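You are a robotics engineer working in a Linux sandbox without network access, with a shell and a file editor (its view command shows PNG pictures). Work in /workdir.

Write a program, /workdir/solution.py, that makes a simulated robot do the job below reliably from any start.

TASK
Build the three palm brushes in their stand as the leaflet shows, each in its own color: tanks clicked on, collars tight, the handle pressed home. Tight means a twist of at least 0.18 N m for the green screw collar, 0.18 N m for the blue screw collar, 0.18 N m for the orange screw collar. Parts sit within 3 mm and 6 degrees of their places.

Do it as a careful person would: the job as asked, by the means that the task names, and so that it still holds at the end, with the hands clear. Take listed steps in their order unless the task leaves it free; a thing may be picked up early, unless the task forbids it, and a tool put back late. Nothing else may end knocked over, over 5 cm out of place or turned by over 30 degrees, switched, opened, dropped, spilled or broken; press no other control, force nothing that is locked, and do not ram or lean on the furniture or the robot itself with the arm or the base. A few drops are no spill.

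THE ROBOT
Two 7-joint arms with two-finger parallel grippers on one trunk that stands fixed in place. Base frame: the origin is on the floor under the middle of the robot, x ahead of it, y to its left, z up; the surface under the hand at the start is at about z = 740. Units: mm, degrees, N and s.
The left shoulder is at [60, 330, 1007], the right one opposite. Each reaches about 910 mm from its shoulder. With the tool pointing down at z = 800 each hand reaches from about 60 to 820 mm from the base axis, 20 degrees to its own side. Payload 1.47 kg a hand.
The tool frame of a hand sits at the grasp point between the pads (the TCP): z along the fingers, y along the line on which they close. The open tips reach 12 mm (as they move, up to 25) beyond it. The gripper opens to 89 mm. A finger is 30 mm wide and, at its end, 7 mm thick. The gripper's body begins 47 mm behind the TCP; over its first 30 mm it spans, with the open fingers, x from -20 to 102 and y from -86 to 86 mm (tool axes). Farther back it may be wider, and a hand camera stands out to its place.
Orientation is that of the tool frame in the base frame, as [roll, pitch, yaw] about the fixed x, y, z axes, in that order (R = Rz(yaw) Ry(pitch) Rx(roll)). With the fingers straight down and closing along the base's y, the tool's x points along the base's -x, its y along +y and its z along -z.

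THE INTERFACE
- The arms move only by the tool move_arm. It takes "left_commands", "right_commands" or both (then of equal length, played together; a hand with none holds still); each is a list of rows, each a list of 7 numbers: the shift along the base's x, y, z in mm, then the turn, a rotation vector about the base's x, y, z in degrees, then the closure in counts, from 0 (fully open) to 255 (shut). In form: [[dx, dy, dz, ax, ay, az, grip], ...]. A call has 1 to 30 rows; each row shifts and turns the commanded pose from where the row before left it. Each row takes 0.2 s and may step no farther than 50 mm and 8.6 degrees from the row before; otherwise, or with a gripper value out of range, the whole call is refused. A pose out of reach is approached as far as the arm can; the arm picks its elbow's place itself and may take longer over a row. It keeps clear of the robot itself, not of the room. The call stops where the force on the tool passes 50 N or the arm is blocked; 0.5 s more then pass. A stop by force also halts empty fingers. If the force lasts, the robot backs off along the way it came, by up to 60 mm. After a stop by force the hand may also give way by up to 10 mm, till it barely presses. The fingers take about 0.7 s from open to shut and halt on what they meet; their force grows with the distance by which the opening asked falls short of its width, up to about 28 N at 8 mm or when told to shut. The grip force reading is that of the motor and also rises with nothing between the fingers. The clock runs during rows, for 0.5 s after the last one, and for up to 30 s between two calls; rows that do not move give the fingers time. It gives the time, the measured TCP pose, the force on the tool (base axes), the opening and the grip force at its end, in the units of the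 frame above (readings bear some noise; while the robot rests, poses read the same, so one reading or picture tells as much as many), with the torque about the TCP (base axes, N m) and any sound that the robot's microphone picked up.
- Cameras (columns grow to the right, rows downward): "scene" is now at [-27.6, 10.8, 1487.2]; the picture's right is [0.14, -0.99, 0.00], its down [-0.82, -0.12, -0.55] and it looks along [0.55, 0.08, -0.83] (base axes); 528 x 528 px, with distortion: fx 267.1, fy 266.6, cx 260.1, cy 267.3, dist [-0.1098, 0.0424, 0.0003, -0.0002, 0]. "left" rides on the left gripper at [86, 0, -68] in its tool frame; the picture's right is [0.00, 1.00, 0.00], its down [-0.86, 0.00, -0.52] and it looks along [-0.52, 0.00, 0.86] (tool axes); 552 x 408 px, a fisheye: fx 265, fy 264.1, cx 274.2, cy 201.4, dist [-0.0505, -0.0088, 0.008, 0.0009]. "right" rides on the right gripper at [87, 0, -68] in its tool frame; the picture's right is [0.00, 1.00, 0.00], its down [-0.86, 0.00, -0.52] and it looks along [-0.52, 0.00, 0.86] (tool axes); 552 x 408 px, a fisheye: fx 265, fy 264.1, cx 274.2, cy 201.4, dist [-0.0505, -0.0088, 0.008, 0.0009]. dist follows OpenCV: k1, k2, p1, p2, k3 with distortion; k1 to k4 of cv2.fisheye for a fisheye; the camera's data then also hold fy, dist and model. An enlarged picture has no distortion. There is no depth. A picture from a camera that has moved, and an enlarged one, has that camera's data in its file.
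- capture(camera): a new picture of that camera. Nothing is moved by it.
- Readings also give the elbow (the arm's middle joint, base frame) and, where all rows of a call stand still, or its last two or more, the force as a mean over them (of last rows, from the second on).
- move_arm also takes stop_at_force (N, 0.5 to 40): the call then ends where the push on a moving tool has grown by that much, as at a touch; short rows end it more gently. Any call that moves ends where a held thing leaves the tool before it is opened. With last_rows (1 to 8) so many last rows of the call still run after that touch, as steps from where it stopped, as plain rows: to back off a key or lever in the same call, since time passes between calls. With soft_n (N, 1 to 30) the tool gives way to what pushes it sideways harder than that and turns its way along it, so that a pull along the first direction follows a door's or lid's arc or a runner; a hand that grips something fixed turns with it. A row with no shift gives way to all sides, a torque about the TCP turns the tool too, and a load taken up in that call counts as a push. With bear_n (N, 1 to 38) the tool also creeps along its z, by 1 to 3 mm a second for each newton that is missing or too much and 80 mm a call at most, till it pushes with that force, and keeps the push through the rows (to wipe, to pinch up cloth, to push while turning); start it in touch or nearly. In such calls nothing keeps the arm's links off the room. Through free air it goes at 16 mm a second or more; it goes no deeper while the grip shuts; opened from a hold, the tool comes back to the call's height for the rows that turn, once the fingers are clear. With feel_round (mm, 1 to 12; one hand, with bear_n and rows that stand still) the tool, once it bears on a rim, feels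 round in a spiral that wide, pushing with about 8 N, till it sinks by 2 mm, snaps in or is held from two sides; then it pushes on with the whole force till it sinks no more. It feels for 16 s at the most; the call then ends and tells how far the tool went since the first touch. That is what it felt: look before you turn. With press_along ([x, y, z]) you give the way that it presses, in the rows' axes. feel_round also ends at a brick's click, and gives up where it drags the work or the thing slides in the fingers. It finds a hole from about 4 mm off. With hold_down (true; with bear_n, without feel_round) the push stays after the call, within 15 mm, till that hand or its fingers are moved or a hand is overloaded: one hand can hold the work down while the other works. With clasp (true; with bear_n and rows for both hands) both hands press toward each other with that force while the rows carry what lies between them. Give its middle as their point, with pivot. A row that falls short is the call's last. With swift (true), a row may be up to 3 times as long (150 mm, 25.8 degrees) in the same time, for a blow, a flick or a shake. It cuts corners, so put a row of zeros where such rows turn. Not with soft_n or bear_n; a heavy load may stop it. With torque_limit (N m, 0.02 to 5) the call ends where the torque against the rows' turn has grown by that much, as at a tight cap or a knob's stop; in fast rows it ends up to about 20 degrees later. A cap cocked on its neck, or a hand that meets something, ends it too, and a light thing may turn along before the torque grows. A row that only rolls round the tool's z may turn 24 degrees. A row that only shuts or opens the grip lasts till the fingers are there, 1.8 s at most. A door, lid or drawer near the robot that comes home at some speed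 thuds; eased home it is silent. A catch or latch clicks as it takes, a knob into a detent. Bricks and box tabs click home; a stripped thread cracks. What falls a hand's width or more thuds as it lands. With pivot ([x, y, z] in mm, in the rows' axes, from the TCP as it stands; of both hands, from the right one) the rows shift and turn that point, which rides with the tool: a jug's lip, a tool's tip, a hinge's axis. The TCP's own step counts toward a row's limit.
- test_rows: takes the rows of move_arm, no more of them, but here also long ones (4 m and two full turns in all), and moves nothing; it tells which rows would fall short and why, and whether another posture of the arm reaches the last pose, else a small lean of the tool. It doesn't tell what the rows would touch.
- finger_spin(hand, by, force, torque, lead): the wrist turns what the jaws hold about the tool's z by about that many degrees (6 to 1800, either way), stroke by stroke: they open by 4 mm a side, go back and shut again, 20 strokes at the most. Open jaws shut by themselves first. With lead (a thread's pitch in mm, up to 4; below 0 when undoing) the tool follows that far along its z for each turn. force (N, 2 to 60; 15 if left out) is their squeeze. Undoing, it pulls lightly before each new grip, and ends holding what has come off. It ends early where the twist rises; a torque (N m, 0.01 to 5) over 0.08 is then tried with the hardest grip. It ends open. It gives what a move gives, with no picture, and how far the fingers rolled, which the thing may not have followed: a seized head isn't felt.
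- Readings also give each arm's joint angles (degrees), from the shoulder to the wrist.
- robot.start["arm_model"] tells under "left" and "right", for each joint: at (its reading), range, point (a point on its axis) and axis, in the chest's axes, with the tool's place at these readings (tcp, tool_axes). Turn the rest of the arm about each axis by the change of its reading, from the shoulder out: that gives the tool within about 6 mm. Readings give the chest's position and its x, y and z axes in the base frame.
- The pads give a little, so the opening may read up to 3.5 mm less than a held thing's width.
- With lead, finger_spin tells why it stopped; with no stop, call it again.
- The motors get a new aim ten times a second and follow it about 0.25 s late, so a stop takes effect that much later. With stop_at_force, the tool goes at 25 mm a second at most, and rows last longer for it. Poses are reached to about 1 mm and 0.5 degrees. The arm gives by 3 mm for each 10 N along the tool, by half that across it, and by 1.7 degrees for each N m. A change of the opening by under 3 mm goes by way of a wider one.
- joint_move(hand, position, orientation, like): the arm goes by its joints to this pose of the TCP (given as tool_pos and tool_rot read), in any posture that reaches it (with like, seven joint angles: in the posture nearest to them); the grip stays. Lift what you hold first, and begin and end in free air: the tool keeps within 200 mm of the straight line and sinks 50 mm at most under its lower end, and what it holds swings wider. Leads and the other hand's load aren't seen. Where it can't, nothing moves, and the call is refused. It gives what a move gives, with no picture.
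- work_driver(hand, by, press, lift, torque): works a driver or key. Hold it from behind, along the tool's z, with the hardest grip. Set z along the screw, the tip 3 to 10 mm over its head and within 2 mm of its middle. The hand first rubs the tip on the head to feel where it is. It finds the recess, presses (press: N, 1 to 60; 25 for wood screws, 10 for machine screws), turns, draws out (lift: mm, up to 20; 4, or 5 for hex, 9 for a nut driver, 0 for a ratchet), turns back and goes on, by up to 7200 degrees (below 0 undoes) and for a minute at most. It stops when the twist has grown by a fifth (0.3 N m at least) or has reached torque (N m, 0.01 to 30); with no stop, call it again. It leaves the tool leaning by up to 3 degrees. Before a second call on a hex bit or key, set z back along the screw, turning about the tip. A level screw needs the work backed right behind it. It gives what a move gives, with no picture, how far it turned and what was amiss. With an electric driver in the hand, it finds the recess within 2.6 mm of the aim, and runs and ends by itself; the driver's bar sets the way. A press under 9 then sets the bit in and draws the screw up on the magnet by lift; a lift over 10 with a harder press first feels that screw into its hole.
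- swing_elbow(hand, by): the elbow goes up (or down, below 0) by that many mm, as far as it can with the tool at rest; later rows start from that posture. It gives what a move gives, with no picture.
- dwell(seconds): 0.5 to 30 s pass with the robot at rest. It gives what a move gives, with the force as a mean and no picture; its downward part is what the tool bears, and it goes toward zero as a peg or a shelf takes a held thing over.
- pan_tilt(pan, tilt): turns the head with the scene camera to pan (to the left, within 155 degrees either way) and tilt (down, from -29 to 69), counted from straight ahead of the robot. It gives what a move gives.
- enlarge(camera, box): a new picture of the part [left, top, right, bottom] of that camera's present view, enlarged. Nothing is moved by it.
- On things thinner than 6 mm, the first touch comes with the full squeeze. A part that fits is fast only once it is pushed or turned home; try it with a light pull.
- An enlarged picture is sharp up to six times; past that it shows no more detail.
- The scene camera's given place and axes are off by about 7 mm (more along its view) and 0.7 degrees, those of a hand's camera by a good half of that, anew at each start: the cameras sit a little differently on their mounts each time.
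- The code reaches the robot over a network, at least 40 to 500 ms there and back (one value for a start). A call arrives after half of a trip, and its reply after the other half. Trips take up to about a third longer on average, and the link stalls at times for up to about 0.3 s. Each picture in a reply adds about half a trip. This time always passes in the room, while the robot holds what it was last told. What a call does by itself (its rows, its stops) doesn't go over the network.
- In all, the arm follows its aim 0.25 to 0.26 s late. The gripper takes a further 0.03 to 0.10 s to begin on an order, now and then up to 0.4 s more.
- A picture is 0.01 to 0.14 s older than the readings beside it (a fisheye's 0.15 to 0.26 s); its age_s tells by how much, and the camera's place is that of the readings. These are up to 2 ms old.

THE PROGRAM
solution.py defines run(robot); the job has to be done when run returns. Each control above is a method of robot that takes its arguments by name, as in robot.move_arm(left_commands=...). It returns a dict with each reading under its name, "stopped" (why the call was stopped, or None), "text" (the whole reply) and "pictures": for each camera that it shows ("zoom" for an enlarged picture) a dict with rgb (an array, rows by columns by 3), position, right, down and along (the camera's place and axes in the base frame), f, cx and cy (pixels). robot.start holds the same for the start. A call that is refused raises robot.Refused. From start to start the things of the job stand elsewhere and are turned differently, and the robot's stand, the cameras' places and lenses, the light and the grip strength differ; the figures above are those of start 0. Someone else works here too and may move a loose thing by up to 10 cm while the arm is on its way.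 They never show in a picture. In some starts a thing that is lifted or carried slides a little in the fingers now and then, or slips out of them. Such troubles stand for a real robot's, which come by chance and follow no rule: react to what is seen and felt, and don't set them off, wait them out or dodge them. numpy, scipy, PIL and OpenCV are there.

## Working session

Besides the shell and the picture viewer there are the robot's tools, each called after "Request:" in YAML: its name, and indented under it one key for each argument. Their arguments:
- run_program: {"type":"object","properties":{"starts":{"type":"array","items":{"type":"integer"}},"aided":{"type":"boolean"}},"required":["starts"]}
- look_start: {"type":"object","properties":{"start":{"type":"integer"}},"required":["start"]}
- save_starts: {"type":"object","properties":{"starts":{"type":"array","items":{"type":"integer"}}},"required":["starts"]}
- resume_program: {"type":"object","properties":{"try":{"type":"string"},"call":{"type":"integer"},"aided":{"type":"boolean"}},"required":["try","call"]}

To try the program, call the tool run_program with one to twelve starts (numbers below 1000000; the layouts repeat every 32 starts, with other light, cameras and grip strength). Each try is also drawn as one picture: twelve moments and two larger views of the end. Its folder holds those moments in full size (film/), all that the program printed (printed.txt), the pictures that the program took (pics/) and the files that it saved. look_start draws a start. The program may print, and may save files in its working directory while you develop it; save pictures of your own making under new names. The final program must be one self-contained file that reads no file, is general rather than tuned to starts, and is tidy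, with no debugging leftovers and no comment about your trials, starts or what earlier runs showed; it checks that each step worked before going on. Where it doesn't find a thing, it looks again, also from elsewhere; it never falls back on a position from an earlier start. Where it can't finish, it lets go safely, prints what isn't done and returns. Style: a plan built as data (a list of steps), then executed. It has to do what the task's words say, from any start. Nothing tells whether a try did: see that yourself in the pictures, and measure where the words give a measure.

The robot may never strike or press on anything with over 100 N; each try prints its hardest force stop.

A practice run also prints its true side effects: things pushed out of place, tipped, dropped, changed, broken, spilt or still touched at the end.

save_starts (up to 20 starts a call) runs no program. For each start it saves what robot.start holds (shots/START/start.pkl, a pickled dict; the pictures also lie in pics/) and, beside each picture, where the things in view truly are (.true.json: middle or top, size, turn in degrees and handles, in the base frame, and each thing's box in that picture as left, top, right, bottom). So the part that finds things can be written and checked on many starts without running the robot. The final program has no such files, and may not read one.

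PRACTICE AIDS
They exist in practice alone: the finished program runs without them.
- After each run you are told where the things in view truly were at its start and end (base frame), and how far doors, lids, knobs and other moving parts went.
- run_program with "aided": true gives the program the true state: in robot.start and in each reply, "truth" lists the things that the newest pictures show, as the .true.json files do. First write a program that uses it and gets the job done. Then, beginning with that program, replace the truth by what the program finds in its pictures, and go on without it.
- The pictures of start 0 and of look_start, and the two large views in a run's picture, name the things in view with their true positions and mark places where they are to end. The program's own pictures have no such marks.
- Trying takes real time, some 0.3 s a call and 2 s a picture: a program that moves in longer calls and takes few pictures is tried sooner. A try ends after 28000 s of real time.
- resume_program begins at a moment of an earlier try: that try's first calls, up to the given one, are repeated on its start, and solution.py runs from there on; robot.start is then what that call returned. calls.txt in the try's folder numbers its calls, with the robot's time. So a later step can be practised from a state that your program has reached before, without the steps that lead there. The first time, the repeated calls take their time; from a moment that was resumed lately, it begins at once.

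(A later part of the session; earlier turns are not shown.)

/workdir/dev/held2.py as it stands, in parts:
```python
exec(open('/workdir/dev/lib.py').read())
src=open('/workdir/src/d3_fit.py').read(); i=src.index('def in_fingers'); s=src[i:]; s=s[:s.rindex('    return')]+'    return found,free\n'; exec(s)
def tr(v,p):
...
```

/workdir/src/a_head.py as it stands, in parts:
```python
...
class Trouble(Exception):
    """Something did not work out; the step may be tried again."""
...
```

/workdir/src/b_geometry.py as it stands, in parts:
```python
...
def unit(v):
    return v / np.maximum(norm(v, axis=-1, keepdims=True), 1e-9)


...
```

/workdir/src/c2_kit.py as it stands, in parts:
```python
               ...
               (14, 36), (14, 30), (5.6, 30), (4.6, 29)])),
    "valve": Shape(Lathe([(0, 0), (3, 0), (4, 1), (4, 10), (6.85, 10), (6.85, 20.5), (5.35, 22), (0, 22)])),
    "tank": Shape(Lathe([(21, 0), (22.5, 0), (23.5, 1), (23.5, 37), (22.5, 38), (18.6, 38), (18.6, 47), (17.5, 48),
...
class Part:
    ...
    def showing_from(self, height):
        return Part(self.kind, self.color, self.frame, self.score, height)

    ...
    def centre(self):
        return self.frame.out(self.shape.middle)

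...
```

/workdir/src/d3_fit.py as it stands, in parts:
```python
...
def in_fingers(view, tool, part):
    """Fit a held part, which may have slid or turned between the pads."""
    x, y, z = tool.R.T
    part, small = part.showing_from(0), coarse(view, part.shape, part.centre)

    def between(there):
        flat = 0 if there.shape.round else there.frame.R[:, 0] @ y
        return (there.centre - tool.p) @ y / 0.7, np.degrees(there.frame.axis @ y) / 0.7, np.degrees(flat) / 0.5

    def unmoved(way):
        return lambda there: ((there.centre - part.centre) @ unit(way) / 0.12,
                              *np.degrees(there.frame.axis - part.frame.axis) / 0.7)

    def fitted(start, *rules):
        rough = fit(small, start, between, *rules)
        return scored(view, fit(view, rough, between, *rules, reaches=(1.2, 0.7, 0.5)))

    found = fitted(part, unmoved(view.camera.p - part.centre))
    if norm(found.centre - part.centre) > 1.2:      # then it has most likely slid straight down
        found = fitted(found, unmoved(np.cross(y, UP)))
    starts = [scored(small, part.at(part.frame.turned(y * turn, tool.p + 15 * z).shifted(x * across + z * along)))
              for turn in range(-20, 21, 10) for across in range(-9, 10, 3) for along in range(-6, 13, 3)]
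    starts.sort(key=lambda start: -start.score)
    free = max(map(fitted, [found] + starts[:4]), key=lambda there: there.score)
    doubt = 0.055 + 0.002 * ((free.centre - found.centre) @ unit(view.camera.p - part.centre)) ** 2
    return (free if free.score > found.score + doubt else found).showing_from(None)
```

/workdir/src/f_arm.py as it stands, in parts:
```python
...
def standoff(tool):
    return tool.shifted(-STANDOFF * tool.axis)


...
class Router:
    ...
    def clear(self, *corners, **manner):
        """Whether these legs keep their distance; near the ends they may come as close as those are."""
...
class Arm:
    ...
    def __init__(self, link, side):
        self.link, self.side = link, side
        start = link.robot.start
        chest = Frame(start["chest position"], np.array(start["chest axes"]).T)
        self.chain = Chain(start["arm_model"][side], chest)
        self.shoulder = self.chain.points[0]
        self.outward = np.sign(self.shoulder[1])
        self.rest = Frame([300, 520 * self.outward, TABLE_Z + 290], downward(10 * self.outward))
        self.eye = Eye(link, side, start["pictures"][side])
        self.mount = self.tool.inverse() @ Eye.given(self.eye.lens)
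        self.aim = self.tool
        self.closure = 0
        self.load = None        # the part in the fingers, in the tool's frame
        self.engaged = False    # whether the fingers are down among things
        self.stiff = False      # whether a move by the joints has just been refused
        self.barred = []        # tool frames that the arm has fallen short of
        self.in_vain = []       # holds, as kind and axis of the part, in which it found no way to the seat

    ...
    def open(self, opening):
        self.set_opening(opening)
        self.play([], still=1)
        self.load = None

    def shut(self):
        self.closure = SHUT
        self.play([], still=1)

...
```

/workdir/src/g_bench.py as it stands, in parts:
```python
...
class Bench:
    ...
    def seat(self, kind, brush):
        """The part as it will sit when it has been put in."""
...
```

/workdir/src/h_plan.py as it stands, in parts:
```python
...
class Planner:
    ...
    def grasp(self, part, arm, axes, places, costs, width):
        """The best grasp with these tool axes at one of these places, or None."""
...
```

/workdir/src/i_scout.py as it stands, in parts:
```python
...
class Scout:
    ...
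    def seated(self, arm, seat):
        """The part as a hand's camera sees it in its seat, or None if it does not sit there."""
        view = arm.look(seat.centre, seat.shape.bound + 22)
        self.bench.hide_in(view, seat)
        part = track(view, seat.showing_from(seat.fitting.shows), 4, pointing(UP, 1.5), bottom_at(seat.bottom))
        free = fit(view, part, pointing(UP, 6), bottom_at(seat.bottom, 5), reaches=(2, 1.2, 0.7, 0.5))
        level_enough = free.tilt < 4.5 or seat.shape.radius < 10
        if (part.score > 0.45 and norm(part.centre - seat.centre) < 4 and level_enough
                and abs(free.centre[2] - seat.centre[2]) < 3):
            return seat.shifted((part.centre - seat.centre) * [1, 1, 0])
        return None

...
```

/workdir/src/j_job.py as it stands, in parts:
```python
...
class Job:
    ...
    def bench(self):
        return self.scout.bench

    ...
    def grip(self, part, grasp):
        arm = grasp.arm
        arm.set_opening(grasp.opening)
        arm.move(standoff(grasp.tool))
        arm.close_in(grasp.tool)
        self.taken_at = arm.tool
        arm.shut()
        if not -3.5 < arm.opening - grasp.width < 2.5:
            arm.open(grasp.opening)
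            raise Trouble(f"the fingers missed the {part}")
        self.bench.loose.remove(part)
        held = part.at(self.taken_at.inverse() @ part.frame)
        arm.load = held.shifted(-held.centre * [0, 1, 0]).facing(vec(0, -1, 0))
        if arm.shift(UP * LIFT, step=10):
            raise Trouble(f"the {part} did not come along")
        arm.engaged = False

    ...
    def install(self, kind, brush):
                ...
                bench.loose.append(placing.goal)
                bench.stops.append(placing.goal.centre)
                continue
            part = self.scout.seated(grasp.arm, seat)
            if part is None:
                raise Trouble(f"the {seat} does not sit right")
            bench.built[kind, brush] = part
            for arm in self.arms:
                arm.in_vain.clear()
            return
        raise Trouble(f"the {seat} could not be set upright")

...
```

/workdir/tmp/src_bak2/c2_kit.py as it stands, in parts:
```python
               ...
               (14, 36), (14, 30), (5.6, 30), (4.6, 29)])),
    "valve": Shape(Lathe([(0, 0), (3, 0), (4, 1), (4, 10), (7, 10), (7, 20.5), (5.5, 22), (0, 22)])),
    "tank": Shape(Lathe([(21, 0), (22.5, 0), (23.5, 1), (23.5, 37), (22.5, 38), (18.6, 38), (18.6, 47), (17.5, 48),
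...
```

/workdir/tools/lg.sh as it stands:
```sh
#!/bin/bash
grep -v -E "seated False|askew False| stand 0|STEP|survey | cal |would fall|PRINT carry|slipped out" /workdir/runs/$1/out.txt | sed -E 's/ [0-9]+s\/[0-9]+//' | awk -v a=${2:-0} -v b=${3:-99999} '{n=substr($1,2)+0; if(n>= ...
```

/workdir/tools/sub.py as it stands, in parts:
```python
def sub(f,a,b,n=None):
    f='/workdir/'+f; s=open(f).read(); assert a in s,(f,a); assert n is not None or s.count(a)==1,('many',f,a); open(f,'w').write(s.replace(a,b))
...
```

Request:
run_program:
  starts: [33,34,6,41,11,12,14,47]
  aided: true

```text
start 33: the program ran to its end; ended at 1232 s after 658 calls; force stops 0; side effects: none; picture: runs/024_start33/film.png
truly, at the start (base frame, mm): green brush head middle [294.0, 151.0, 764.0], turned 137.0 degrees; soap valve middle [296.0, 354.0, 751.0], turned 79.0 degrees; soap plunger middle [306.0, 261.0, 760.0], turned -53.0 degrees; green push button middle [411.0, 125.0, 761.0], turned -123.0 degrees; blue brush head middle [568.0, 377.0, 770.0], turned 88.0 degrees; soap valve middle [605.0, -43.0, 763.0], turned 25.0 degrees; soap plunger middle [429.0, 230.0, 772.0], turned 164.0 degrees; blue push button middle [633.0, 44.0, 757.0], turned -116.0 degrees; orange brush head middle [333.0, 474.0, 770.0], turned -65.0 degrees; soap valve middle [636.0, 209.0, 751.0], turned 140.0 degrees; soap plunger middle [538.0, -188.0, 772.0], turned 7.0 degrees; orange push button middle [442.0, -186.0, 761.0], turned -89.0 degrees; green soap tank middle [659.0, 350.0, 764.0], turned -90.0 degrees; green screw collar middle [632.0, -192.0, 758.0], turned 50.0 degrees; blue soap tank middle [550.0, 294.0, 776.0], turned -39.0 degrees; blue screw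 collar middle [335.0, -242.0, 760.0], turned 8.0 degrees
truly, at the end (base frame, mm): green brush head middle [507.0, 182.0, 780.0], turned 150.0 degrees; soap valve middle [585.0, 535.0, 751.0], turned 49.0 degrees; soap plunger middle [306.0, 261.0, 760.0], turned -53.0 degrees; green push button middle [411.0, 125.0, 761.0], turned -123.0 degrees; blue brush head middle [509.0, 96.0, 780.0], turned 43.0 degrees; soap valve middle [364.0, 435.0, 763.0], turned 70.0 degrees; soap plunger middle [429.0, 230.0, 772.0], turned 164.0 degrees; blue push button middle [633.0, 44.0, 757.0], turned -116.0 degrees; orange brush head middle [509.0, 10.0, 780.0], turned -125.0 degrees; soap valve middle [507.0, 182.0, 793.0], turned 138.0 degrees; soap plunger middle [538.0, -188.0, 772.0], turned 7.0 degrees; orange push button middle [442.0, -186.0, 761.0], turned -89.0 degrees; green soap tank middle [659.0, 350.0, 764.0], turned -90.0 degrees; green screw collar middle [632.0, -192.0, 757.0], turned 50.0 degrees; blue soap tank middle [550.0, 294.0, 776.0], turned -39.0 degrees; blue screw collar middle [335.0, -242.0, 760.0], turned 8.0 degrees
t in the valve of the green brush: the fingers missed the red valve
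put in the valve of the green brush: the fingers missed the red valve
put in the valve of the green brush: the fingers missed the red valve
put in the valve of the green brush: the fingers missed the red valve
put in the valve of the green brush: the fingers missed the red valve
put in the valve of the green brush: the fingers missed the red valve
put in the valve of the green brush: the fingers missed the red valve
put in the valve of the blue brush: the fingers missed the red valve
put in the valve of the blue brush: the fingers missed the red valve
put in the valve of the blue brush: the fingers missed the red valve
put in the valve of the blue brush: the fingers missed the red valve
put in the valve of the blue brush: the fingers missed the red valve
put in the valve of the blue brush: the fingers missed the red valve
put in the valve of the blue brush: the fingers missed the red valve
put in the valve of the blue brush: the fingers missed the red valve
put in the valve of the orange brush: the fingers missed the red valve
put in the valve of the orange brush: the fingers missed the red valve
put in the valve of the orange brush: the fingers missed the red valve
put in the valve of the orange brush: the fingers missed the red valve
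put in the valve of the orange brush: the fingers missed the red valve
put in the valve of the orange brush: the fingers missed the red valve
put in the valve of the orange brush: the fingers missed the red valve
put in the valve of the orange brush: the fingers missed the red valve
Not done: put in the valve of the green brush; put in the valve of the blue brush; put in the valve of the orange brush; put in the tank of the green brush; put in the tank of the blue brush; put in the tank of the orange brush; click on the green tank; click on the blue tank; click on the orange tank; put in the plunger of the green brush; put in the plunger of the blue brush; put in the plunger of the orange brush; put in the button of the green brush; put in the button of the blue brush; put in the button of the orange brush; put in the collar of the green brush; put in the collar of the blue brush; put in the collar of the orange brush; screw down the green collar; screw down the blue collar; screw down the orange collar; tighten the green collar; tighten the blue collar; tighten the orange collar; check the brushes; put in the handle; press the handle home; check the handle

start 34: the program ran to its end; ended at 918 s after 686 calls; force stops 0; side effects: none; picture: runs/024_start34/film.png
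truly, at the start (base frame, mm): green brush head middle [687.0, 363.0, 766.0], turned -76.0 degrees; soap valve middle [390.0, 142.0, 763.0], turned -15.0 degrees; soap plunger middle [461.0, 296.0, 772.0], turned 173.0 degrees; green push button middle [481.0, -297.0, 761.0], turned 12.0 degrees; blue brush head middle [449.0, 369.0, 770.0], turned -139.0 degrees; soap valve middle [536.0, -155.0, 763.0], turned -95.0 degrees; soap plunger middle [421.0, -352.0, 772.0], turned -177.0 degrees; blue push button middle [386.0, -51.0, 761.0], turned -11.0 degrees; orange brush head middle [470.0, 221.0, 770.0], turned 49.0 degrees; soap valve middle [385.0, 72.0, 763.0], turned -166.0 degrees; soap plunger middle [562.0, -187.0, 772.0], turned -94.0 degrees; orange push button middle [611.0, -244.0, 761.0], turned 14.0 degrees; green soap tank middle [576.0, 304.0, 776.0], turned -144.0 degrees; green screw collar middle [680.0, 14.0, 759.0], turned 81.0 degrees; blue soap tank middle [569.0, 378.0, 776.0], turned 109.0 degrees; blue screw collar middle [684.0, -185.0, 757.0], turned 161.0 degrees
truly, at the end (base frame, mm): green brush head middle [559.0, 80.0, 780.0], turned -164.0 degrees; soap valve middle [559.0, -92.0, 793.0], turned -92.0 degrees; soap plunger middle [560.0, 80.0, 826.0], turned 80.0 degrees; green push button middle [559.0, 80.0, 849.0], turned 21.0 degrees; blue brush head middle [558.0, -6.0, 780.0], turned 134.0 degrees; soap valve middle [558.0, -7.0, 793.0], turned -148.0 degrees; blue push button middle [559.0, -6.0, 849.0], turned -67.0 degrees; orange brush head middle [559.0, -92.0, 780.0], turned -40.0 degrees; soap valve middle [560.0, 80.0, 793.0], turned 138.0 degrees; soap plunger middle [559.0, -7.0, 826.0], turned -134.0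 degrees; orange push button middle [559.0, -92.0, 849.0], turned -35.0 degrees; green soap tank middle [559.0, 80.0, 816.0], turned 142.0 degrees; green screw collar middle [559.0, 80.0, 838.0], turned -155.0 degrees; blue soap tank middle [558.0, -6.0, 816.0], turned 23.0 degrees; blue screw collar middle [558.0, -6.0, 838.0], turned -52.0 degrees; orange soap tank middle [559.0, -92.0, 816.0], turned -106.0 degrees
put in the valve of the green brush: the red valve does not sit right
put in the valve of the orange brush: the red valve does not sit right
All three brushes are built and the handle is home.

start 6: the program ran to its end; ended at 796 s after 544 calls; force stops 0; side effects: none; picture: runs/024_start6/film.png
truly, at the start (base frame, mm): green brush head middle [570.0, 245.0, 770.0], turned -90.0 degrees; soap valve middle [470.0, 390.0, 763.0], turned 130.0 degrees; soap plunger middle [538.0, 89.0, 772.0], turned -141.0 degrees; green push button middle [671.0, -321.0, 761.0], turned 33.0 degrees; blue brush head middle [502.0, -33.0, 770.0], turned 135.0 degrees; soap valve middle [394.0, 275.0, 751.0], turned -103.0 degrees; soap plunger middle [617.0, -266.0, 772.0], turned 156.0 degrees; blue push button middle [534.0, -135.0, 761.0], turned -33.0 degrees; orange brush head middle [715.0, 299.0, 770.0], turned -73.0 degrees; soap valve middle [724.0, -40.0, 763.0], turned -29.0 degrees; soap plunger middle [416.0, -41.0, 772.0], turned 47.0 degrees; orange push button middle [426.0, -322.0, 761.0], turned -101.0 degrees; green soap tank middle [424.0, 168.0, 776.0], turned -70.0 degrees; green screw collar middle [723.0, 113.0, 760.0], turned -155.0 degrees; blue soap tank middle [394.0, 395.0, 770.0], turned 62.0 degrees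; blue screw collar middle [757.0, -270.0, 748.0], turned 159.0 degrees
truly, at the end (base frame, mm): green brush head middle [608.0, 132.0, 780.0], turned -105.0 degrees; soap valve middle [470.0, 390.0, 763.0], turned 130.0 degrees; soap plunger middle [538.0, 89.0, 772.0], turned -141.0 degrees; green push button middle [671.0, -321.0, 761.0], turned 33.0 degrees; blue brush head middle [609.0, 44.0, 780.0], turned 135.0 degrees; soap valve middle [394.0, 275.0, 751.0], turned -103.0 degrees; soap plunger middle [617.0, -266.0, 772.0], turned 156.0 degrees; blue push button middle [534.0, -135.0, 761.0], turned -33.0 degrees; orange brush head middle [608.0, -42.0, 780.0], turned -102.0 degrees; soap valve middle [608.0, 132.0, 793.0], turned -14.0 degrees; soap plunger middle [416.0, -41.0, 772.0], turned 47.0 degrees; orange push button middle [426.0, -322.0, 761.0], turned -101.0 degrees; green soap tank middle [424.0, 168.0, 776.0], turned -70.0 degrees; green screw collar middle [723.0, 113.0, 760.0], turned -155.0 degrees; blue soap tank middle [394.0, 395.0, 770.0], turned 62.0 degrees; blue screw collar middle [757.0, -270.0, 748.0], turned 159.0 degrees
t in the valve of the green brush: the fingers missed the red valve
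put in the valve of the green brush: the fingers missed the red valve
put in the valve of the green brush: the fingers missed the red valve
put in the valve of the green brush: the fingers missed the red valve
put in the valve of the green brush: the fingers missed the red valve
put in the valve of the green brush: the fingers missed the red valve
put in the valve of the green brush: the fingers missed the red valve
put in the valve of the blue brush: the fingers missed the red valve
put in the valve of the blue brush: the fingers missed the red valve
put in the valve of the blue brush: the fingers missed the red valve
put in the valve of the blue brush: the fingers missed the red valve
put in the valve of the blue brush: the fingers missed the red valve
put in the valve of the blue brush: the fingers missed the red valve
put in the valve of the blue brush: the fingers missed the red valve
put in the valve of the blue brush: the fingers missed the red valve
put in the valve of the orange brush: the fingers missed the red valve
put in the valve of the orange brush: the fingers missed the red valve
put in the valve of the orange brush: the fingers missed the red valve
put in the valve of the orange brush: the fingers missed the red valve
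put in the valve of the orange brush: the fingers missed the red valve
put in the valve of the orange brush: the fingers missed the red valve
put in the valve of the orange brush: the fingers missed the red valve
put in the valve of the orange brush: the fingers missed the red valve
Not done: put in the valve of the green brush; put in the valve of the blue brush; put in the valve of the orange brush; put in the tank of the green brush; put in the tank of the blue brush; put in the tank of the orange brush; click on the green tank; click on the blue tank; click on the orange tank; put in the plunger of the green brush; put in the plunger of the blue brush; put in the plunger of the orange brush; put in the button of the green brush; put in the button of the blue brush; put in the button of the orange brush; put in the collar of the green brush; put in the collar of the blue brush; put in the collar of the orange brush; screw down the green collar; screw down the blue collar; screw down the orange collar; tighten the green collar; tighten the blue collar; tighten the orange collar; check the brushes; put in the handle; press the handle home; check the handle

start 41: the program ran to its end; ended at 899 s after 614 calls; force stops 0; side effects: none; picture: runs/024_start41/film.png
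truly, at the start (base frame, mm): green brush head middle [686.0, 46.0, 767.0], turned 47.0 degrees; soap valve middle [336.0, -38.0, 751.0], turned 104.0 degrees; soap plunger middle [695.0, -200.0, 760.0], turned -100.0 degrees; green push button middle [416.0, -240.0, 761.0], turned 170.0 degrees; blue brush head middle [633.0, 246.0, 770.0], turned 11.0 degrees; soap valve middle [457.0, 9.0, 763.0], turned 178.0 degrees; soap plunger middle [339.0, 87.0, 760.0], turned 126.0 degrees; blue push button middle [346.0, -171.0, 749.0], turned 148.0 degrees; orange brush head middle [348.0, 294.0, 765.0], turned -90.0 degrees; soap valve middle [429.0, 173.0, 763.0], turned 43.0 degrees; soap plunger middle [484.0, -142.0, 772.0], turned 116.0 degrees; orange push button middle [696.0, -56.0, 749.0], turned -93.0 degrees; green soap tank middle [518.0, 316.0, 776.0], turned -59.0 degrees; green screw collar middle [624.0, -366.0, 760.0], turned 86.0 degrees; blue soap tank middle [434.0, 275.0, 776.0], turned 77.0 degrees; blue screw collar middle [382.0, -380.0, 760.0], turned -84.0 degrees
truly, at the end (base frame, mm): green brush head middle [559.0, 80.0, 780.0], turned 34.0 degrees; soap valve middle [558.0, -91.0, 793.0], turned 29.0 degrees; soap plunger middle [695.0, -200.0, 760.0], turned -100.0 degrees; green push button middle [416.0, -240.0, 761.0], turned 170.0 degrees; blue brush head middle [559.0, -5.0, 780.0], turned -4.0 degrees; soap valve middle [559.0, 80.0, 793.0], turned 164.0 degrees; soap plunger middle [339.0, 87.0, 760.0], turned 126.0 degrees; blue push button middle [346.0, -171.0, 749.0], turned 148.0 degrees; orange brush head middle [559.0, -91.0, 780.0], turned -87.0 degrees; soap valve middle [429.0, 173.0, 763.0], turned 43.0 degrees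; soap plunger middle [559.0, -91.0, 826.0], turned 59.0 degrees; orange push button middle [558.0, -91.0, 849.0], turned -153.0 degrees; green soap tank middle [518.0, 316.0, 776.0], turned -59.0 degrees; green screw collar middle [624.0, -366.0, 760.0], turned 86.0 degrees; blue soap tank middle [434.0, 275.0, 776.0], turned 77.0 degrees; blue screw collar middle [382.0, -381.0, 760.0], turned -84.0 degrees
put in the valve of the green brush: the red valve does not sit right
put in the valve of the green brush: the fingers missed the red valve
put in the valve of the green brush: the fingers missed the red valve
put in the valve of the green brush: the fingers missed the red valve
put in the valve of the green brush: the fingers missed the red valve
put in the valve of the green brush: the fingers missed the red valve
put in the valve of the green brush: the fingers missed the red valve
put in the valve of the green brush: the fingers missed the red valve
put in the valve of the blue brush: the fingers missed the red valve
put in the valve of the blue brush: the fingers missed the red valve
put in the valve of the blue brush: the fingers missed the red valve
put in the valve of the blue brush: the fingers missed the red valve
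put in the valve of the blue brush: the fingers missed the red valve
put in the valve of the blue brush: the fingers missed the red valve
put in the valve of the blue brush: the fingers missed the red valve
put in the valve of the blue brush: the fingers missed the red valve
Not done: put in the valve of the green brush; put in the valve of the blue brush; put in the tank of the green brush; put in the tank of the blue brush; click on the green tank; click on the blue tank; put in the plunger of the green brush; put in the plunger of the blue brush; put in the button of the green brush; put in the button of the blue brush; put in the collar of the green brush; put in the collar of the blue brush; screw down the green collar; screw down the blue collar; tighten the green collar; tighten the blue collar; check the brushes; put in the handle; press the handle home; check the handle

start 11: the program ran to its end; ended at 1056 s after 605 calls; force stops 0; side effects: none; picture: runs/024_start11/film.png
truly, at the start (base frame, mm): green brush head middle [566.0, 113.0, 770.0], turned -91.0 degrees; soap valve middle [321.0, 377.0, 763.0], turned -170.0 degrees; soap plunger middle [279.0, -166.0, 772.0], turned 31.0 degrees; green push button middle [253.0, -230.0, 756.0], turned -33.0 degrees; blue brush head middle [374.0, 0.0, 770.0], turned -95.0 degrees; soap valve middle [589.0, 24.0, 747.0], turned 89.0 degrees; soap plunger middle [392.0, -246.0, 772.0], turned 59.0 degrees; blue push button middle [571.0, -331.0, 761.0], turned 15.0 degrees; orange brush head middle [279.0, 190.0, 770.0], turned 93.0 degrees; soap valve middle [283.0, -15.0, 763.0], turned -68.0 degrees; soap plunger middle [581.0, -147.0, 760.0], turned -88.0 degrees; orange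 push button middle [566.0, -63.0, 761.0], turned 112.0 degrees; green soap tank middle [384.0, 367.0, 776.0], turned -47.0 degrees; green screw collar middle [258.0, -114.0, 758.0], turned 92.0 degrees; blue soap tank middle [494.0, 475.0, 764.0], turned -65.0 degrees; blue screw collar middle [390.0, -188.0, 760.0], turned -75.0 degrees
truly, at the end (base frame, mm): green brush head middle [457.0, 81.0, 780.0], turned -92.0 degrees; soap valve middle [321.0, 377.0, 763.0], turned -170.0 degrees; soap plunger middle [279.0, -166.0, 772.0], turned 31.0 degrees; green push button middle [253.0, -230.0, 756.0], turned -33.0 degrees; blue brush head middle [459.0, -5.0, 780.0], turned -90.0 degrees; soap valve middle [454.0, 215.0, 759.0], turned -30.0 degrees; soap plunger middle [392.0, -246.0, 772.0], turned 59.0 degrees; blue push button middle [571.0, -331.0, 761.0], turned 15.0 degrees; orange brush head middle [458.0, -91.0, 780.0], turned 78.0 degrees; soap valve middle [457.0, 80.0, 793.0], turned -3.0 degrees; soap plunger middle [581.0, -147.0, 760.0], turned -88.0 degrees; orange push button middle [566.0, -63.0, 761.0], turned 112.0 degrees; green soap tank middle [384.0, 367.0, 776.0], turned -47.0 degrees; green screw collar middle [258.0, -114.0, 758.0], turned 92.0 degrees; blue soap tank middle [494.0, 475.0, 764.0], turned -65.0 degrees; blue screw collar middle [390.0, -188.0, 760.0], turned -75.0 degrees
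t in the valve of the green brush: the fingers missed the red valve
put in the valve of the green brush: the fingers missed the red valve
put in the valve of the green brush: the fingers missed the red valve
put in the valve of the green brush: the fingers missed the red valve
put in the valve of the green brush: the fingers missed the red valve
put in the valve of the green brush: the fingers missed the red valve
put in the valve of the green brush: the fingers missed the red valve
put in the valve of the blue brush: the fingers missed the red valve
put in the valve of the blue brush: the fingers missed the red valve
put in the valve of the blue brush: the fingers missed the red valve
put in the valve of the blue brush: the fingers missed the red valve
put in the valve of the blue brush: the fingers missed the red valve
put in the valve of the blue brush: the fingers missed the red valve
put in the valve of the blue brush: the fingers missed the red valve
put in the valve of the blue brush: the fingers missed the red valve
put in the valve of the orange brush: the fingers missed the red valve
put in the valve of the orange brush: the fingers missed the red valve
put in the valve of the orange brush: the fingers missed the red valve
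put in the valve of the orange brush: the fingers missed the red valve
put in the valve of the orange brush: the fingers missed the red valve
put in the valve of the orange brush: the fingers missed the red valve
put in the valve of the orange brush: the fingers missed the red valve
put in the valve of the orange brush: the fingers missed the red valve
Not done: put in the valve of the green brush; put in the valve of the blue brush; put in the valve of the orange brush; put in the tank of the green brush; put in the tank of the blue brush; put in the tank of the orange brush; click on the green tank; click on the blue tank; click on the orange tank; put in the plunger of the green brush; put in the plunger of the blue brush; put in the plunger of the orange brush; put in the button of the green brush; put in the button of the blue brush; put in the button of the orange brush; put in the collar of the green brush; put in the collar of the blue brush; put in the collar of the orange brush; screw down the green collar; screw down the blue collar; screw down the orange collar; tighten the green collar; tighten the blue collar; tighten the orange collar; check the brushes; put in the handle; press the handle home; check the handle

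start 12: the program ran to its end; ended at 889 s after 567 calls; force stops 0; side effects: none; picture: runs/024_start12/film.png
truly, at the start (base frame, mm): green brush head middle [587.0, 233.0, 770.0], turned -146.0 degrees; soap valve middle [370.0, -115.0, 763.0], turned -87.0 degrees; soap plunger middle [352.0, 224.0, 760.0], turned -39.0 degrees; green push button middle [389.0, -23.0, 761.0], turned 99.0 degrees; blue brush head middle [348.0, 132.0, 765.0], turned -120.0 degrees; soap valve middle [474.0, 28.0, 763.0], turned -150.0 degrees; soap plunger middle [686.0, -138.0, 760.0], turned -17.0 degrees; blue push button middle [635.0, -305.0, 761.0], turned 42.0 degrees; orange brush head middle [686.0, 108.0, 767.0], turned 25.0 degrees; soap valve middle [655.0, -70.0, 763.0], turned 155.0 degrees; soap plunger middle [674.0, -34.0, 772.0], turned -4.0 degrees; orange push button middle [424.0, -312.0, 761.0], turned 9.0 degrees; green soap tank middle [570.0, 342.0, 776.0], turned 140.0 degrees; green screw collar middle [625.0, -203.0, 760.0], turned -106.0 degrees; blue soap tank middle [697.0, 349.0, 770.0], turned -112.0 degrees; blue screw collar middle [354.0, -201.0, 756.0], turned 161.0 degrees
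truly, at the end (base frame, mm): green brush head middle [558.0, 132.0, 780.0], turned -164.0 degrees; soap valve middle [370.0, -115.0, 763.0], turned -87.0 degrees; soap plunger middle [352.0, 224.0, 760.0], turned -39.0 degrees; green push button middle [389.0, -23.0, 761.0], turned 99.0 degrees; blue brush head middle [558.0, 47.0, 780.0], turned -121.0 degrees; soap valve middle [557.0, 132.0, 793.0], turned -134.0 degrees; soap plunger middle [686.0, -138.0, 760.0], turned -17.0 degrees; blue push button middle [635.0, -305.0, 761.0], turned 42.0 degrees; orange brush head middle [559.0, -41.0, 780.0], turned 8.0 degrees; soap valve middle [558.0, 47.0, 793.0], turned 169.0 degrees; soap plunger middle [674.0, -34.0, 772.0], turned -4.0 degrees; orange push button middle [424.0, -312.0, 761.0], turned 9.0 degrees; green soap tank middle [570.0, 342.0, 776.0], turned 140.0 degrees; green screw collar middle [625.0, -203.0, 760.0], turned -106.0 degrees; blue soap tank middle [697.0, 349.0, 770.0], turned -112.0 degrees; blue screw collar middle [354.0, -201.0, 756.0], turned 161.0 degrees
t in the valve of the green brush: the fingers missed the red valve
put in the valve of the green brush: the fingers missed the red valve
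put in the valve of the green brush: the fingers missed the red valve
put in the valve of the green brush: the fingers missed the red valve
put in the valve of the green brush: the fingers missed the red valve
put in the valve of the green brush: the fingers missed the red valve
put in the valve of the green brush: the fingers missed the red valve
put in the valve of the blue brush: the red valve does not sit right
put in the valve of the blue brush: the fingers missed the red valve
put in the valve of the blue brush: the fingers missed the red valve
put in the valve of the blue brush: the fingers missed the red valve
put in the valve of the blue brush: the fingers missed the red valve
put in the valve of the blue brush: the fingers missed the red valve
put in the valve of the blue brush: the fingers missed the red valve
put in the valve of the blue brush: the fingers missed the red valve
put in the valve of the orange brush: the fingers missed the red valve
put in the valve of the orange brush: the fingers missed the red valve
put in the valve of the orange brush: the fingers missed the red valve
put in the valve of the orange brush: the fingers missed the red valve
put in the valve of the orange brush: the fingers missed the red valve
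put in the valve of the orange brush: the fingers missed the red valve
put in the valve of the orange brush: the fingers missed the red valve
put in the valve of the orange brush: the fingers missed the red valve
Not done: put in the valve of the green brush; put in the valve of the blue brush; put in the valve of the orange brush; put in the tank of the green brush; put in the tank of the blue brush; put in the tank of the orange brush; click on the green tank; click on the blue tank; click on the orange tank; put in the plunger of the green brush; put in the plunger of the blue brush; put in the plunger of the orange brush; put in the button of the green brush; put in the button of the blue brush; put in the button of the orange brush; put in the collar of the green brush; put in the collar of the blue brush; put in the collar of the orange brush; screw down the green collar; screw down the blue collar; screw down the orange collar; tighten the green collar; tighten the blue collar; tighten the orange collar; check the brushes; put in the handle; press the handle home; check the handle

start 14: the program ran to its end; ended at 899 s after 596 calls; force stops 0; side effects: none; picture: runs/024_start14/film.png
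truly, at the start (base frame, mm): green brush head middle [593.0, 142.0, 765.0], turned -70.0 degrees; soap valve middle [436.0, 318.0, 763.0], turned 107.0 degrees; soap plunger middle [373.0, 161.0, 772.0], turned 36.0 degrees; green push button middle [349.0, -244.0, 761.0], turned -157.0 degrees; blue brush head middle [493.0, 397.0, 770.0], turned -75.0 degrees; soap valve middle [280.0, -76.0, 763.0], turned 39.0 degrees; soap plunger middle [365.0, 278.0, 772.0], turned 176.0 degrees; blue push button middle [469.0, -212.0, 761.0], turned 176.0 degrees; orange brush head middle [370.0, 450.0, 765.0], turned 50.0 degrees; soap valve middle [328.0, 114.0, 763.0], turned 23.0 degrees; soap plunger middle [238.0, 72.0, 760.0], turned 31.0 degrees; orange push button middle [545.0, -274.0, 761.0], turned -60.0 degrees; green soap tank middle [615.0, 314.0, 764.0], turned -17.0 degrees; green screw collar middle [569.0, -126.0, 760.0], turned 156.0 degrees; blue soap tank middle [498.0, 284.0, 776.0], turned 67.0 degrees; blue screw collar middle [616.0, -251.0, 748.0], turned -24.0 degrees
truly, at the end (base frame, mm): green brush head middle [458.0, 132.0, 780.0], turned 45.0 degrees; soap valve middle [436.0, 318.0, 763.0], turned 107.0 degrees; soap plunger middle [458.0, -41.0, 826.0], turned -52.0 degrees; green push button middle [349.0, -244.0, 761.0], turned -157.0 degrees; blue brush head middle [459.0, 45.0, 780.0], turned -120.0 degrees; soap valve middle [459.0, -41.0, 793.0], turned -51.0 degrees; soap plunger middle [365.0, 278.0, 772.0], turned 176.0 degrees; blue push button middle [469.0, -212.0, 761.0], turned 176.0 degrees; orange brush head middle [458.0, -41.0, 780.0], turned -101.0 degrees; soap valve middle [458.0, 132.0, 793.0], turned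 34.0 degrees; soap plunger middle [238.0, 72.0, 760.0], turned 31.0 degrees; orange push button middle [459.0, -41.0, 849.0], turned -123.0 degrees; green soap tank middle [615.0, 314.0, 764.0], turned -17.0 degrees; green screw collar middle [569.0, -126.0, 760.0], turned 156.0 degrees; blue soap tank middle [498.0, 284.0, 776.0], turned 67.0 degrees; blue screw collar middle [616.0, -251.0, 748.0], turned -24.0 degrees
put in the valve of the green brush: the red valve does not sit right
put in the valve of the green brush: the fingers missed the red valve
put in the valve of the green brush: the fingers missed the red valve
put in the valve of the green brush: the fingers missed the red valve
put in the valve of the green brush: the fingers missed the red valve
put in the valve of the green brush: the fingers missed the red valve
put in the valve of the green brush: the fingers missed the red valve
put in the valve of the green brush: the fingers missed the red valve
put in the valve of the blue brush: the fingers missed the red valve
put in the valve of the blue brush: the fingers missed the red valve
put in the valve of the blue brush: the fingers missed the red valve
put in the valve of the blue brush: the fingers missed the red valve
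put in the valve of the blue brush: the fingers missed the red valve
put in the valve of the blue brush: the fingers missed the red valve
put in the valve of the blue brush: the fingers missed the red valve
put in the valve of the blue brush: the fingers missed the red valve
put in the valve of the orange brush: the red valve does not sit right
Not done: put in the valve of the green brush; put in the valve of the blue brush; put in the tank of the green brush; put in the tank of the blue brush; click on the green tank; click on the blue tank; put in the plunger of the green brush; put in the plunger of the blue brush; put in the button of the green brush; put in the button of the blue brush; put in the collar of the green brush; put in the collar of the blue brush; screw down the green collar; screw down the blue collar; tighten the green collar; tighten the blue collar; check the brushes; put in the handle; press the handle home; check the handle

start 47: the program ran to its end; ended at 855 s after 575 calls; force stops 0; side effects: none; picture: runs/024_start47/film.png
truly, at the start (base frame, mm): green brush head middle [425.0, 363.0, 770.0], turned 89.0 degrees; soap valve middle [485.0, 81.0, 763.0], turned 29.0 degrees; soap plunger middle [448.0, -238.0, 772.0], turned -95.0 degrees; green push button middle [403.0, -326.0, 761.0], turned 94.0 degrees; blue brush head middle [567.0, 172.0, 770.0], turned 17.0 degrees; soap valve middle [465.0, 244.0, 763.0], turned 70.0 degrees; soap plunger middle [653.0, -154.0, 772.0], turned -115.0 degrees; blue push button middle [694.0, -30.0, 749.0], turned 87.0 degrees; orange brush head middle [391.0, 184.0, 770.0], turned 154.0 degrees; soap valve middle [501.0, -278.0, 763.0], turned 136.0 degrees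; soap plunger middle [348.0, 27.0, 760.0], turned -57.0 degrees; orange push button middle [386.0, -168.0, 761.0], turned 86.0 degrees; green soap tank middle [543.0, 355.0, 776.0], turned -176.0 degrees; green screw collar middle [709.0, -302.0, 748.0], turned -47.0 degrees; blue soap tank middle [585.0, 279.0, 776.0], turned 122.0 degrees; blue screw collar middle [370.0, -261.0, 760.0], turned 91.0 degrees
truly, at the end (base frame, mm): green brush head middle [558.0, 82.0, 780.0], turned 57.0 degrees; soap valve middle [558.0, 82.0, 793.0], turned 24.0 degrees; soap plunger middle [448.0, -238.0, 772.0], turned -95.0 degrees; green push button middle [403.0, -326.0, 761.0], turned 94.0 degrees; blue brush head middle [558.0, -5.0, 780.0], turned 2.0 degrees; soap valve middle [465.0, 244.0, 763.0], turned 70.0 degrees; soap plunger middle [559.0, -93.0, 826.0], turned -177.0 degrees; blue push button middle [694.0, -30.0, 749.0], turned 87.0 degrees; orange brush head middle [559.0, -92.0, 780.0], turned 79.0 degrees; soap valve middle [558.0, -92.0, 793.0], turned 62.0 degrees; soap plunger middle [348.0, 27.0, 760.0], turned -57.0 degrees; orange push button middle [558.0, -93.0, 849.0], turned 21.0 degrees; green soap tank middle [543.0, 355.0, 776.0], turned -176.0 degrees; green screw collar middle [709.0, -302.0, 748.0], turned -47.0 degrees; blue soap tank middle [585.0, 279.0, 776.0], turned 122.0 degrees; blue screw collar middle [370.0, -261.0, 760.0], turned 91.0 degrees
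put in the valve of the green brush: the red valve does not sit right
put in the valve of the green brush: the fingers missed the red valve
put in the valve of the green brush: the fingers missed the red valve
put in the valve of the green brush: the fingers missed the red valve
put in the valve of the green brush: the fingers missed the red valve
put in the valve of the green brush: the fingers missed the red valve
put in the valve of the green brush: the fingers missed the red valve
put in the valve of the green brush: the fingers missed the red valve
put in the valve of the blue brush: the fingers missed the red valve
put in the valve of the blue brush: the fingers missed the red valve
put in the valve of the blue brush: the fingers missed the red valve
put in the valve of the blue brush: the fingers missed the red valve
put in the valve of the blue brush: the fingers missed the red valve
put in the valve of the blue brush: the fingers missed the red valve
put in the valve of the blue brush: the fingers missed the red valve
put in the valve of the blue brush: the fingers missed the red valve
put in the valve of the orange brush: joint_move was refused: it found no way there; nothing moved
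Not done: put in the valve of the green brush; put in the valve of the blue brush; put in the tank of the green brush; put in the tank of the blue brush; click on the green tank; click on the blue tank; put in the plunger of the green brush; put in the plunger of the blue brush; put in the button of the green brush; put in the button of the blue brush; put in the collar of the green brush; put in the collar of the blue brush; screw down the green collar; screw down the blue collar; tighten the green collar; tighten the blue collar; check the brushes; put in the handle; press the handle home; check the handle
```

```bash
cd /workdir && for r in 33 34 6 41 12; do echo == $r; grep -E "seated.*valve|askew" runs/024_start$r/out.txt | head -6 | sed -E 's/ [0-9]+s\/[0-9]+//' | cut -c1-150; done; grep -h -E "seated True.*valve" runs/022_*/out.txt | sed -E 's/ [0-9]+s\/[0-9]+//' | cut -c1-150 | head; tools/lg.sh 024_start6 160 215 170; cat dev/seatstat.py
```

```text
== 33
#177  seated False red valve 0.89 [509.4 181.9 793.1] t2.5 (err 0.4 -0.1 0.1 t0) off [ 0.4 -0.1  0.1] free 3.8 1.63
#185  seated False red valve 0.88 [509.5 182.0 793.1] t2.3 (err 0.5 -0.0 0.1 t0) off [0.6 0.  0.1] free 4.24 1.29
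#188  seated False red valve 0.89 [509.3 182.4 793.1] t2.1 (err 0.3 0.4 0.1 t0) off [0.3 0.4 0.1] free 4.96 2.0
#191  seated False red valve 0.87 [509.3 182.1 793.1] t2.4 (err 0.3 0.1 0.1 t0) off [0.3 0.2 0.1] free 4.18 1.21
#194  askew True red valve 0.83 [510.6 181.8 797.3] t0.0 (err 1.6 -0.2 4.3 t0)
== 34
#167  seated False red valve 0.87 [558.9 82.1 793.2] t2.7 (err -0.1 0.1 0.2 t0) off [0.4 0.6 0.2] free 3.91 1.73
#175  seated False red valve 0.90 [559.5 82.3 793.1] t1.2 (err 0.5 0.3 0.1 t0) off [1.6 1.5 0.1] free 3.31 1.52
#178  seated True red valve 0.91 [558.7 82.4 793.1] t1.0 (err -0.3 0.4 0.1 t0) off [0.8 1.5 0.1] free 2.3 1.01
#202  seated True red valve 0.89 [557.8 -5.5 793.1] t1.5 (err -0.2 0.5 0.1 t0) off [0.8 0.5 0.1] free 2.72 1.59
#224  seated False red valve 0.81 [556.5 -92.0 793.2] t2.7 (err -0.5 -0.0 0.2 t0) off [-0.4 -0.3  0.2] free 3.59 1.01
#232  seated True red valve 0.84 [557.1 -91.7 793.1] t0.9 (err 0.1 0.3 0.1 t0) off [0.2 0.1 0.1] free 1.68 1.3
== 6
#168  seated False red valve 0.86 [608.7 130.0 793.2] t3.2 (err -0.3 -0.0 0.2 t0) off [ 0.4 -0.5  0.2] free 5.26 0.96
#176  seated False red valve 0.85 [608.7 129.7 793.2] t3.5 (err -0.3 -0.3 0.2 t0) off [ 0.4 -0.8  0.2] free 5.72 1.37
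#179  seated False red valve 0.86 [609.0 129.9 793.2] t3.5 (err -0.0 -0.1 0.2 t0) off [ 0.7 -0.5  0.2] free 5.75 1.52
#182  seated False red valve 0.84 [608.7 130.1 793.2] t3.0 (err -0.3 0.1 0.2 t0) off [ 0.4 -0.4  0.2] free 4.82 1.21
#185  askew True red valve 0.82 [610.2 129.2 798.2] t0.0 (err 1.2 -0.8 5.2 t0)
== 41
#159  seated False red valve 0.85 [559.8 81.2 793.2] t2.9 (err -0.2 0.2 0.2 t0) off [0.6 0.8 0.2] free 4.59 1.98
#167  seated False red valve 0.87 [560.6 81.4 793.1] t2.4 (err 0.6 0.4 0.1 t0) off [1.4 1.  0.1] free 4.25 1.35
#170  seated False red valve 0.87 [560.3 81.3 793.1] t2.0 (err 0.3 0.3 0.1 t0) off [1.1 1.  0.1] free 3.69 1.18
#173  seated False red valve 0.88 [560.2 80.7 793.1] t1.9 (err 0.2 -0.3 0.1 t0) off [1.  0.4 0.1] free 4.16 1.79
#176  askew True red valve 0.83 [561.5 81.9 796.5] t0.0 (err 1.5 0.9 3.5 t0)
#438  seated True red valve 0.80 [559.0 -91.6 793.1] t1.7 (err 1.0 0.4 0.1 t0) off [ 0.3 -0.5  0.1] free 2.29 1.28
== 12
#161  seated False red valve 0.86 [557.7 130.2 793.2] t2.8 (err -0.3 0.2 0.2 t0) off [-0.3 -0.   0.2] free 4.46 1.84
#169  seated False red valve 0.87 [558.2 129.9 793.1] t2.6 (err 0.2 -0.1 0.1 t0) off [ 0.1 -0.4  0.1] free 4.6 1.46
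#172  seated False red valve 0.85 [558.0 129.9 793.2] t2.7 (err -0.0 -0.1 0.2 t0) off [-0.1 -0.3  0.2] free 5.15 1.65
#175  seated False red valve 0.87 [557.8 130.1 793.2] t2.8 (err -0.2 0.1 0.2 t0) off [-0.3 -0.1  0.2] free 4.24 0.91
#178  askew True red valve 0.82 [559.3 129.4 797.6] t0.0 (err 1.3 -0.6 4.6 t0)
#302  seated False red valve 0.87 [557.1 44.8 793.2] t2.7 (err 0.1 -0.2 0.2 t0) off [-1.4  0.1  0.2] free 3.64 1.54
#182  seated True red valve 0.93 [557.1 129.8 793.0] t0.5 (err -0.9 -0.2 0.0 t0) off [-1.  -0.3  0. ] free 0.43 0.92
#200  seated True red valve 0.94 [558.9 45.0 793.0] t0.2 (err -0.1 -0.0 0.0 t0) off [ 0.6 -0.4  0. ] free 0.77 0.9
#223  seated True red valve 0.91 [557.0 -40.5 793.0] t0.6 (err -0.0 -0.5 0.0 t0) off [-0.5  0.3  0. ] free -0.13 0.6
#270  seated True red valve 0.94 [459.9 31.4 793.0] t0.3 (err -0.1 0.4 0.0 t0) off [1.  0.2 0. ] free 0.68 0.56
#289  seated True red valve 0.94 [459.4 -55.1 793.0] t0.5 (err -0.6 0.9 0.0 t0) off [0.5 0.2 0. ] free 0.7 0.41
#307  seated True red valve 0.85 [458.7 -141.6 793.0] t0.5 (err -0.3 0.4 0.0 t0) off [ 0.2 -0.6  0. ] free 0.29 0.75
#222  seated True red valve 0.93 [457.2 82.2 793.0] t0.4 (err -0.8 -0.8 0.0 t0) off [-0.2  0.5  0. ] free 0.56 0.89
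#242  seated True red valve 0.95 [458.1 -6.2 793.0] t0.4 (err -0.9 -0.2 0.0 t0) off [-0.5 -1.5  0. ] free 0.56 0.71
#527  seated True red valve 0.94 [458.4 -6.2 793.0] t0.1 (err -0.6 -0.2 0.0 t0) off [0.3 0.1 0. ] free 0.95 0.73
#170  seated True red valve 0.94 [457.9 80.8 793.0] t0.7 (err -0.1 -0.2 0.0 t0) off [-0.6  0.4  0. ] free 0.05 0.97
#161  held red valve 0.57 [606.5 132.7 834.5] t0.4 (err -0.5 -0.3 -0.5 t2) slid [-0.4  0.3 -0.4] [ 0.4 -0.   0.1]
#165  insert  True [-0.3 -0.5 -0.3] F [-0.1 -0.3 -0.2] lean 15
#168 PRINT put in the valve of the green brush: the red valve does not sit right
#185  askew True red valve 0.82 [610.2 129.2 798.2] t0.0 (err 1.2 -0.8 5.2 t0)
#188  examine left red valve 0.80 [611.1 129.1 799.5] t5.6 (err 2.1 -0.9 6.5 t0) moved 1.5 5.55
#193  grip left lean 6 skew 0 cost 136 w 34.7 f 0.0
#193 PRINT put in the valve of the green brush: the fingers missed the red valve
#202  examine left red valve 0.79 [612.2 128.9 800.1] t10.7 (err 3.2 -1.1 7.1 t0) moved 1.34 5.17
#207  grip left lean 11 skew 0 cost 139 w 34.9 f 0.1
#207 PRINT put in the valve of the green brush: the fingers missed the red valve
exec(open('/workdir/dev/lib.py').read())
from collections import defaultdict
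S=defaultdict(list)
def tr(v,p):
    T=[t for t in v.d['truth'] or [] if kc(t)==(p.kind,p.color)]
    t=min(T,key=lambda t:norm(p.centre-t['centre']),default=None)
    return t if t and norm(p.centre-t['centre'])<15 else None
for run in sys.argv[1:]:
    for v in views('/workdir/runs/'+run,'seated','held'):
        seat=rich(v.d['part'])
        if v.d['tag']=='seated':
            seat=seat.shifted(UP*(seat.fitting.seat-seat.bottom)) if seat.kind=='collar' and seat.bottom>840 else seat
            p=track(v,seat.showing_from(seat.fitting.shows),4,pointing(UP,1.5),bottom_at(seat.bottom))
            q=scored(v,fit(v,p,pointing(UP,6),bottom_at(seat.bottom,5),reaches=(2,1.2,.7,.5)))
            t=tr(v,seat)
            row=[p.score*10,q.score*10,q.centre[2]-seat.centre[2],q.tilt]
            S['seated',seat.kind].append(row)
            if seat.kind=='collar' or p.score<.6: print(run,v.d['n'],seat,np.array(row),t and (t['centre'],t['tilt']))
        else:
            tool=rich(v.d['tool']); p=in_fingers(v,tool,seat); t=tr(v,p)
            if t:
                e=(p.centre-t['centre'])@tool.R; S['held',p.kind].append([p.score*10,*e,*(p.centre-t['centre'])])
                if norm(e)>1.5: print(run,v.d['n'],p,e,p.score)
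for k in sorted(S):
    a=np.array(S[k]); print(k,len(a),'mean',a.mean(0),'min',a.min(0),'max',a.max(0))
```

```bash
cd /workdir && python3 - <<'E'
exec(open('tools/sub.py').read())
sub('src/c2_kit.py',"(4, 10), (6.85, 10), (6.85, 20.5), (5.35, 22), (0, 22)","(4, 10), (7, 10), (7, 20.5), (5.5, 22), (0, 22)")
sub('src/d3_fit.py',"""    doubt = 0.055 + 0.002 * ((free.centre - found.centre) @ unit(view.camera.p - part.centre)) ** 2
    return (free if free.score > found.score + doubt else found).showing_from(None)""",
"""    depth = abs((free.centre - found.centre) @ unit(view.camera.p - part.centre)) / part.shape.bound
    return (free if free.score > found.score + 0.05 + 0.33 * depth else found).showing_from(None)""")
sub('src/i_scout.py',"""        level_enough = free.tilt < 4.5 or seat.shape.radius < 10
        if (part.score > 0.45 and norm(part.centre - seat.centre) < 4 and level_enough
                and abs(free.centre[2] - seat.centre[2]) < 3):
""","""        most_tilt, most_rise = (4.5, 3) if seat.shape.radius > 10 else (12, 6)    # a pin is either in or well up
        if (part.score > 0.45 and norm(part.centre - seat.centre) < 4 and free.tilt < most_tilt
                and abs(free.centre[2] - seat.centre[2]) < most_rise):
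""")
sub('src/j_job.py',"""        arm.shut()
        if not -3.5 < arm.opening - grasp.width < 2.5:
            arm.open(grasp.opening)
            raise Trouble(f"the fingers missed the {part}")
        self.bench.loose.remove(part)
""","""        arm.shut()
        self.bench.loose.remove(part)
        if not -3.5 < arm.opening - grasp.width < 2.5:
            arm.open(grasp.opening)
            arm.barred.append(standoff(grasp.tool))
            raise Trouble(f"the fingers missed the {part}")
""")
sub('src/j_job.py',"                arm.in_vain.clear()\n","                arm.in_vain, arm.barred = [], []\n")
sub('src/f_arm.py',"self.barred = []        # tool frames that the arm has fallen short of","self.barred = []        # tool frames that have lately led to trouble")
E
for r in 33 34 6 41 11 12 14 47; do echo == $r; grep -E "PRINT|insert.*False|feel|set_aside| ! " runs/024_start$r/out.txt | grep -v -E "valve|heard: snap|Not done" | sed -E 's/ [0-9]+s\/[0-9]+//' | cut -c1-170 | head -8; done; grep -h -E "seated True (white|red)" runs/02[123]_*/out.txt | awk '{print $6,$(NF-1),$NF}' | sort -k1,1 -k3,3n | awk '{a[$1]=$3; if($2>m[$1])m[$1]=$2; if($2<l[$1])l[$1]=$2} END{for(k in a)print k,"maxtilt",a[k],m[k],l[k]}'
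```

```text
== 33
#162  insert  False [1.3 0.  4. ] F [ 0.1 -0.4 -0.9] lean 1
#174  insert feel True [ 0.2 -0.5  0.2] F [ 1.4  0.2 -0.2] lean 1
== 34
#686 PRINT All three brushes are built and the handle is home.
== 6
#114  insert  False [ 0.9 -0.3 10.1] F [-1.6  0.5  1.4] lean 0
#125  insert feel True [-0.  -0.6  0.5] F [-0.8  0.8  2.9] lean 0
== 41
#183    ! ['stopped in row 1 (right hand): the held thing left the tool; the commanded pose is now the measured one']
#490  insert  False [ 1.3 -1.3 17.3] F [-0.2  0.5  2.3] lean 0
#500  insert feel True [0.2 0.6 0.3] F [0.4 0.  0. ] lean 0
#543  insert  False [ 6.6  0.9 16.9] F [ 0.3 -0.2 -0.3] lean 0
#555  insert feel True [-1.1  0.   0. ] F [-0.5 -0.4  3.5] lean 1
== 11
#122 PRINT put in the head of the blue brush: the left hand met something
== 12
== 14
#484  insert  False [-5.6 -0.2 17.9] F [ 0.2 -0.8  0.9] lean 1
#493    ! ['stopped in row 3 (left hand): it sank and bears again, or is held from two sides; the commanded pose is now the measured one']
#493  insert feel True [ 0.1 -0.3 -2.2] F [0.2 0.6 0. ] lean 1
#532  insert  False [1.4 1.4 3.9] F [-0.7  0.2  0.6] lean 0
#540  insert feel True [ 0.  -0.1 -0.3] F [-0.1  0.6  0.9] lean 7
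== 47
plunger maxtilt 6.82 2.12 
valve maxtilt 1.27 2.0 -0.44
```

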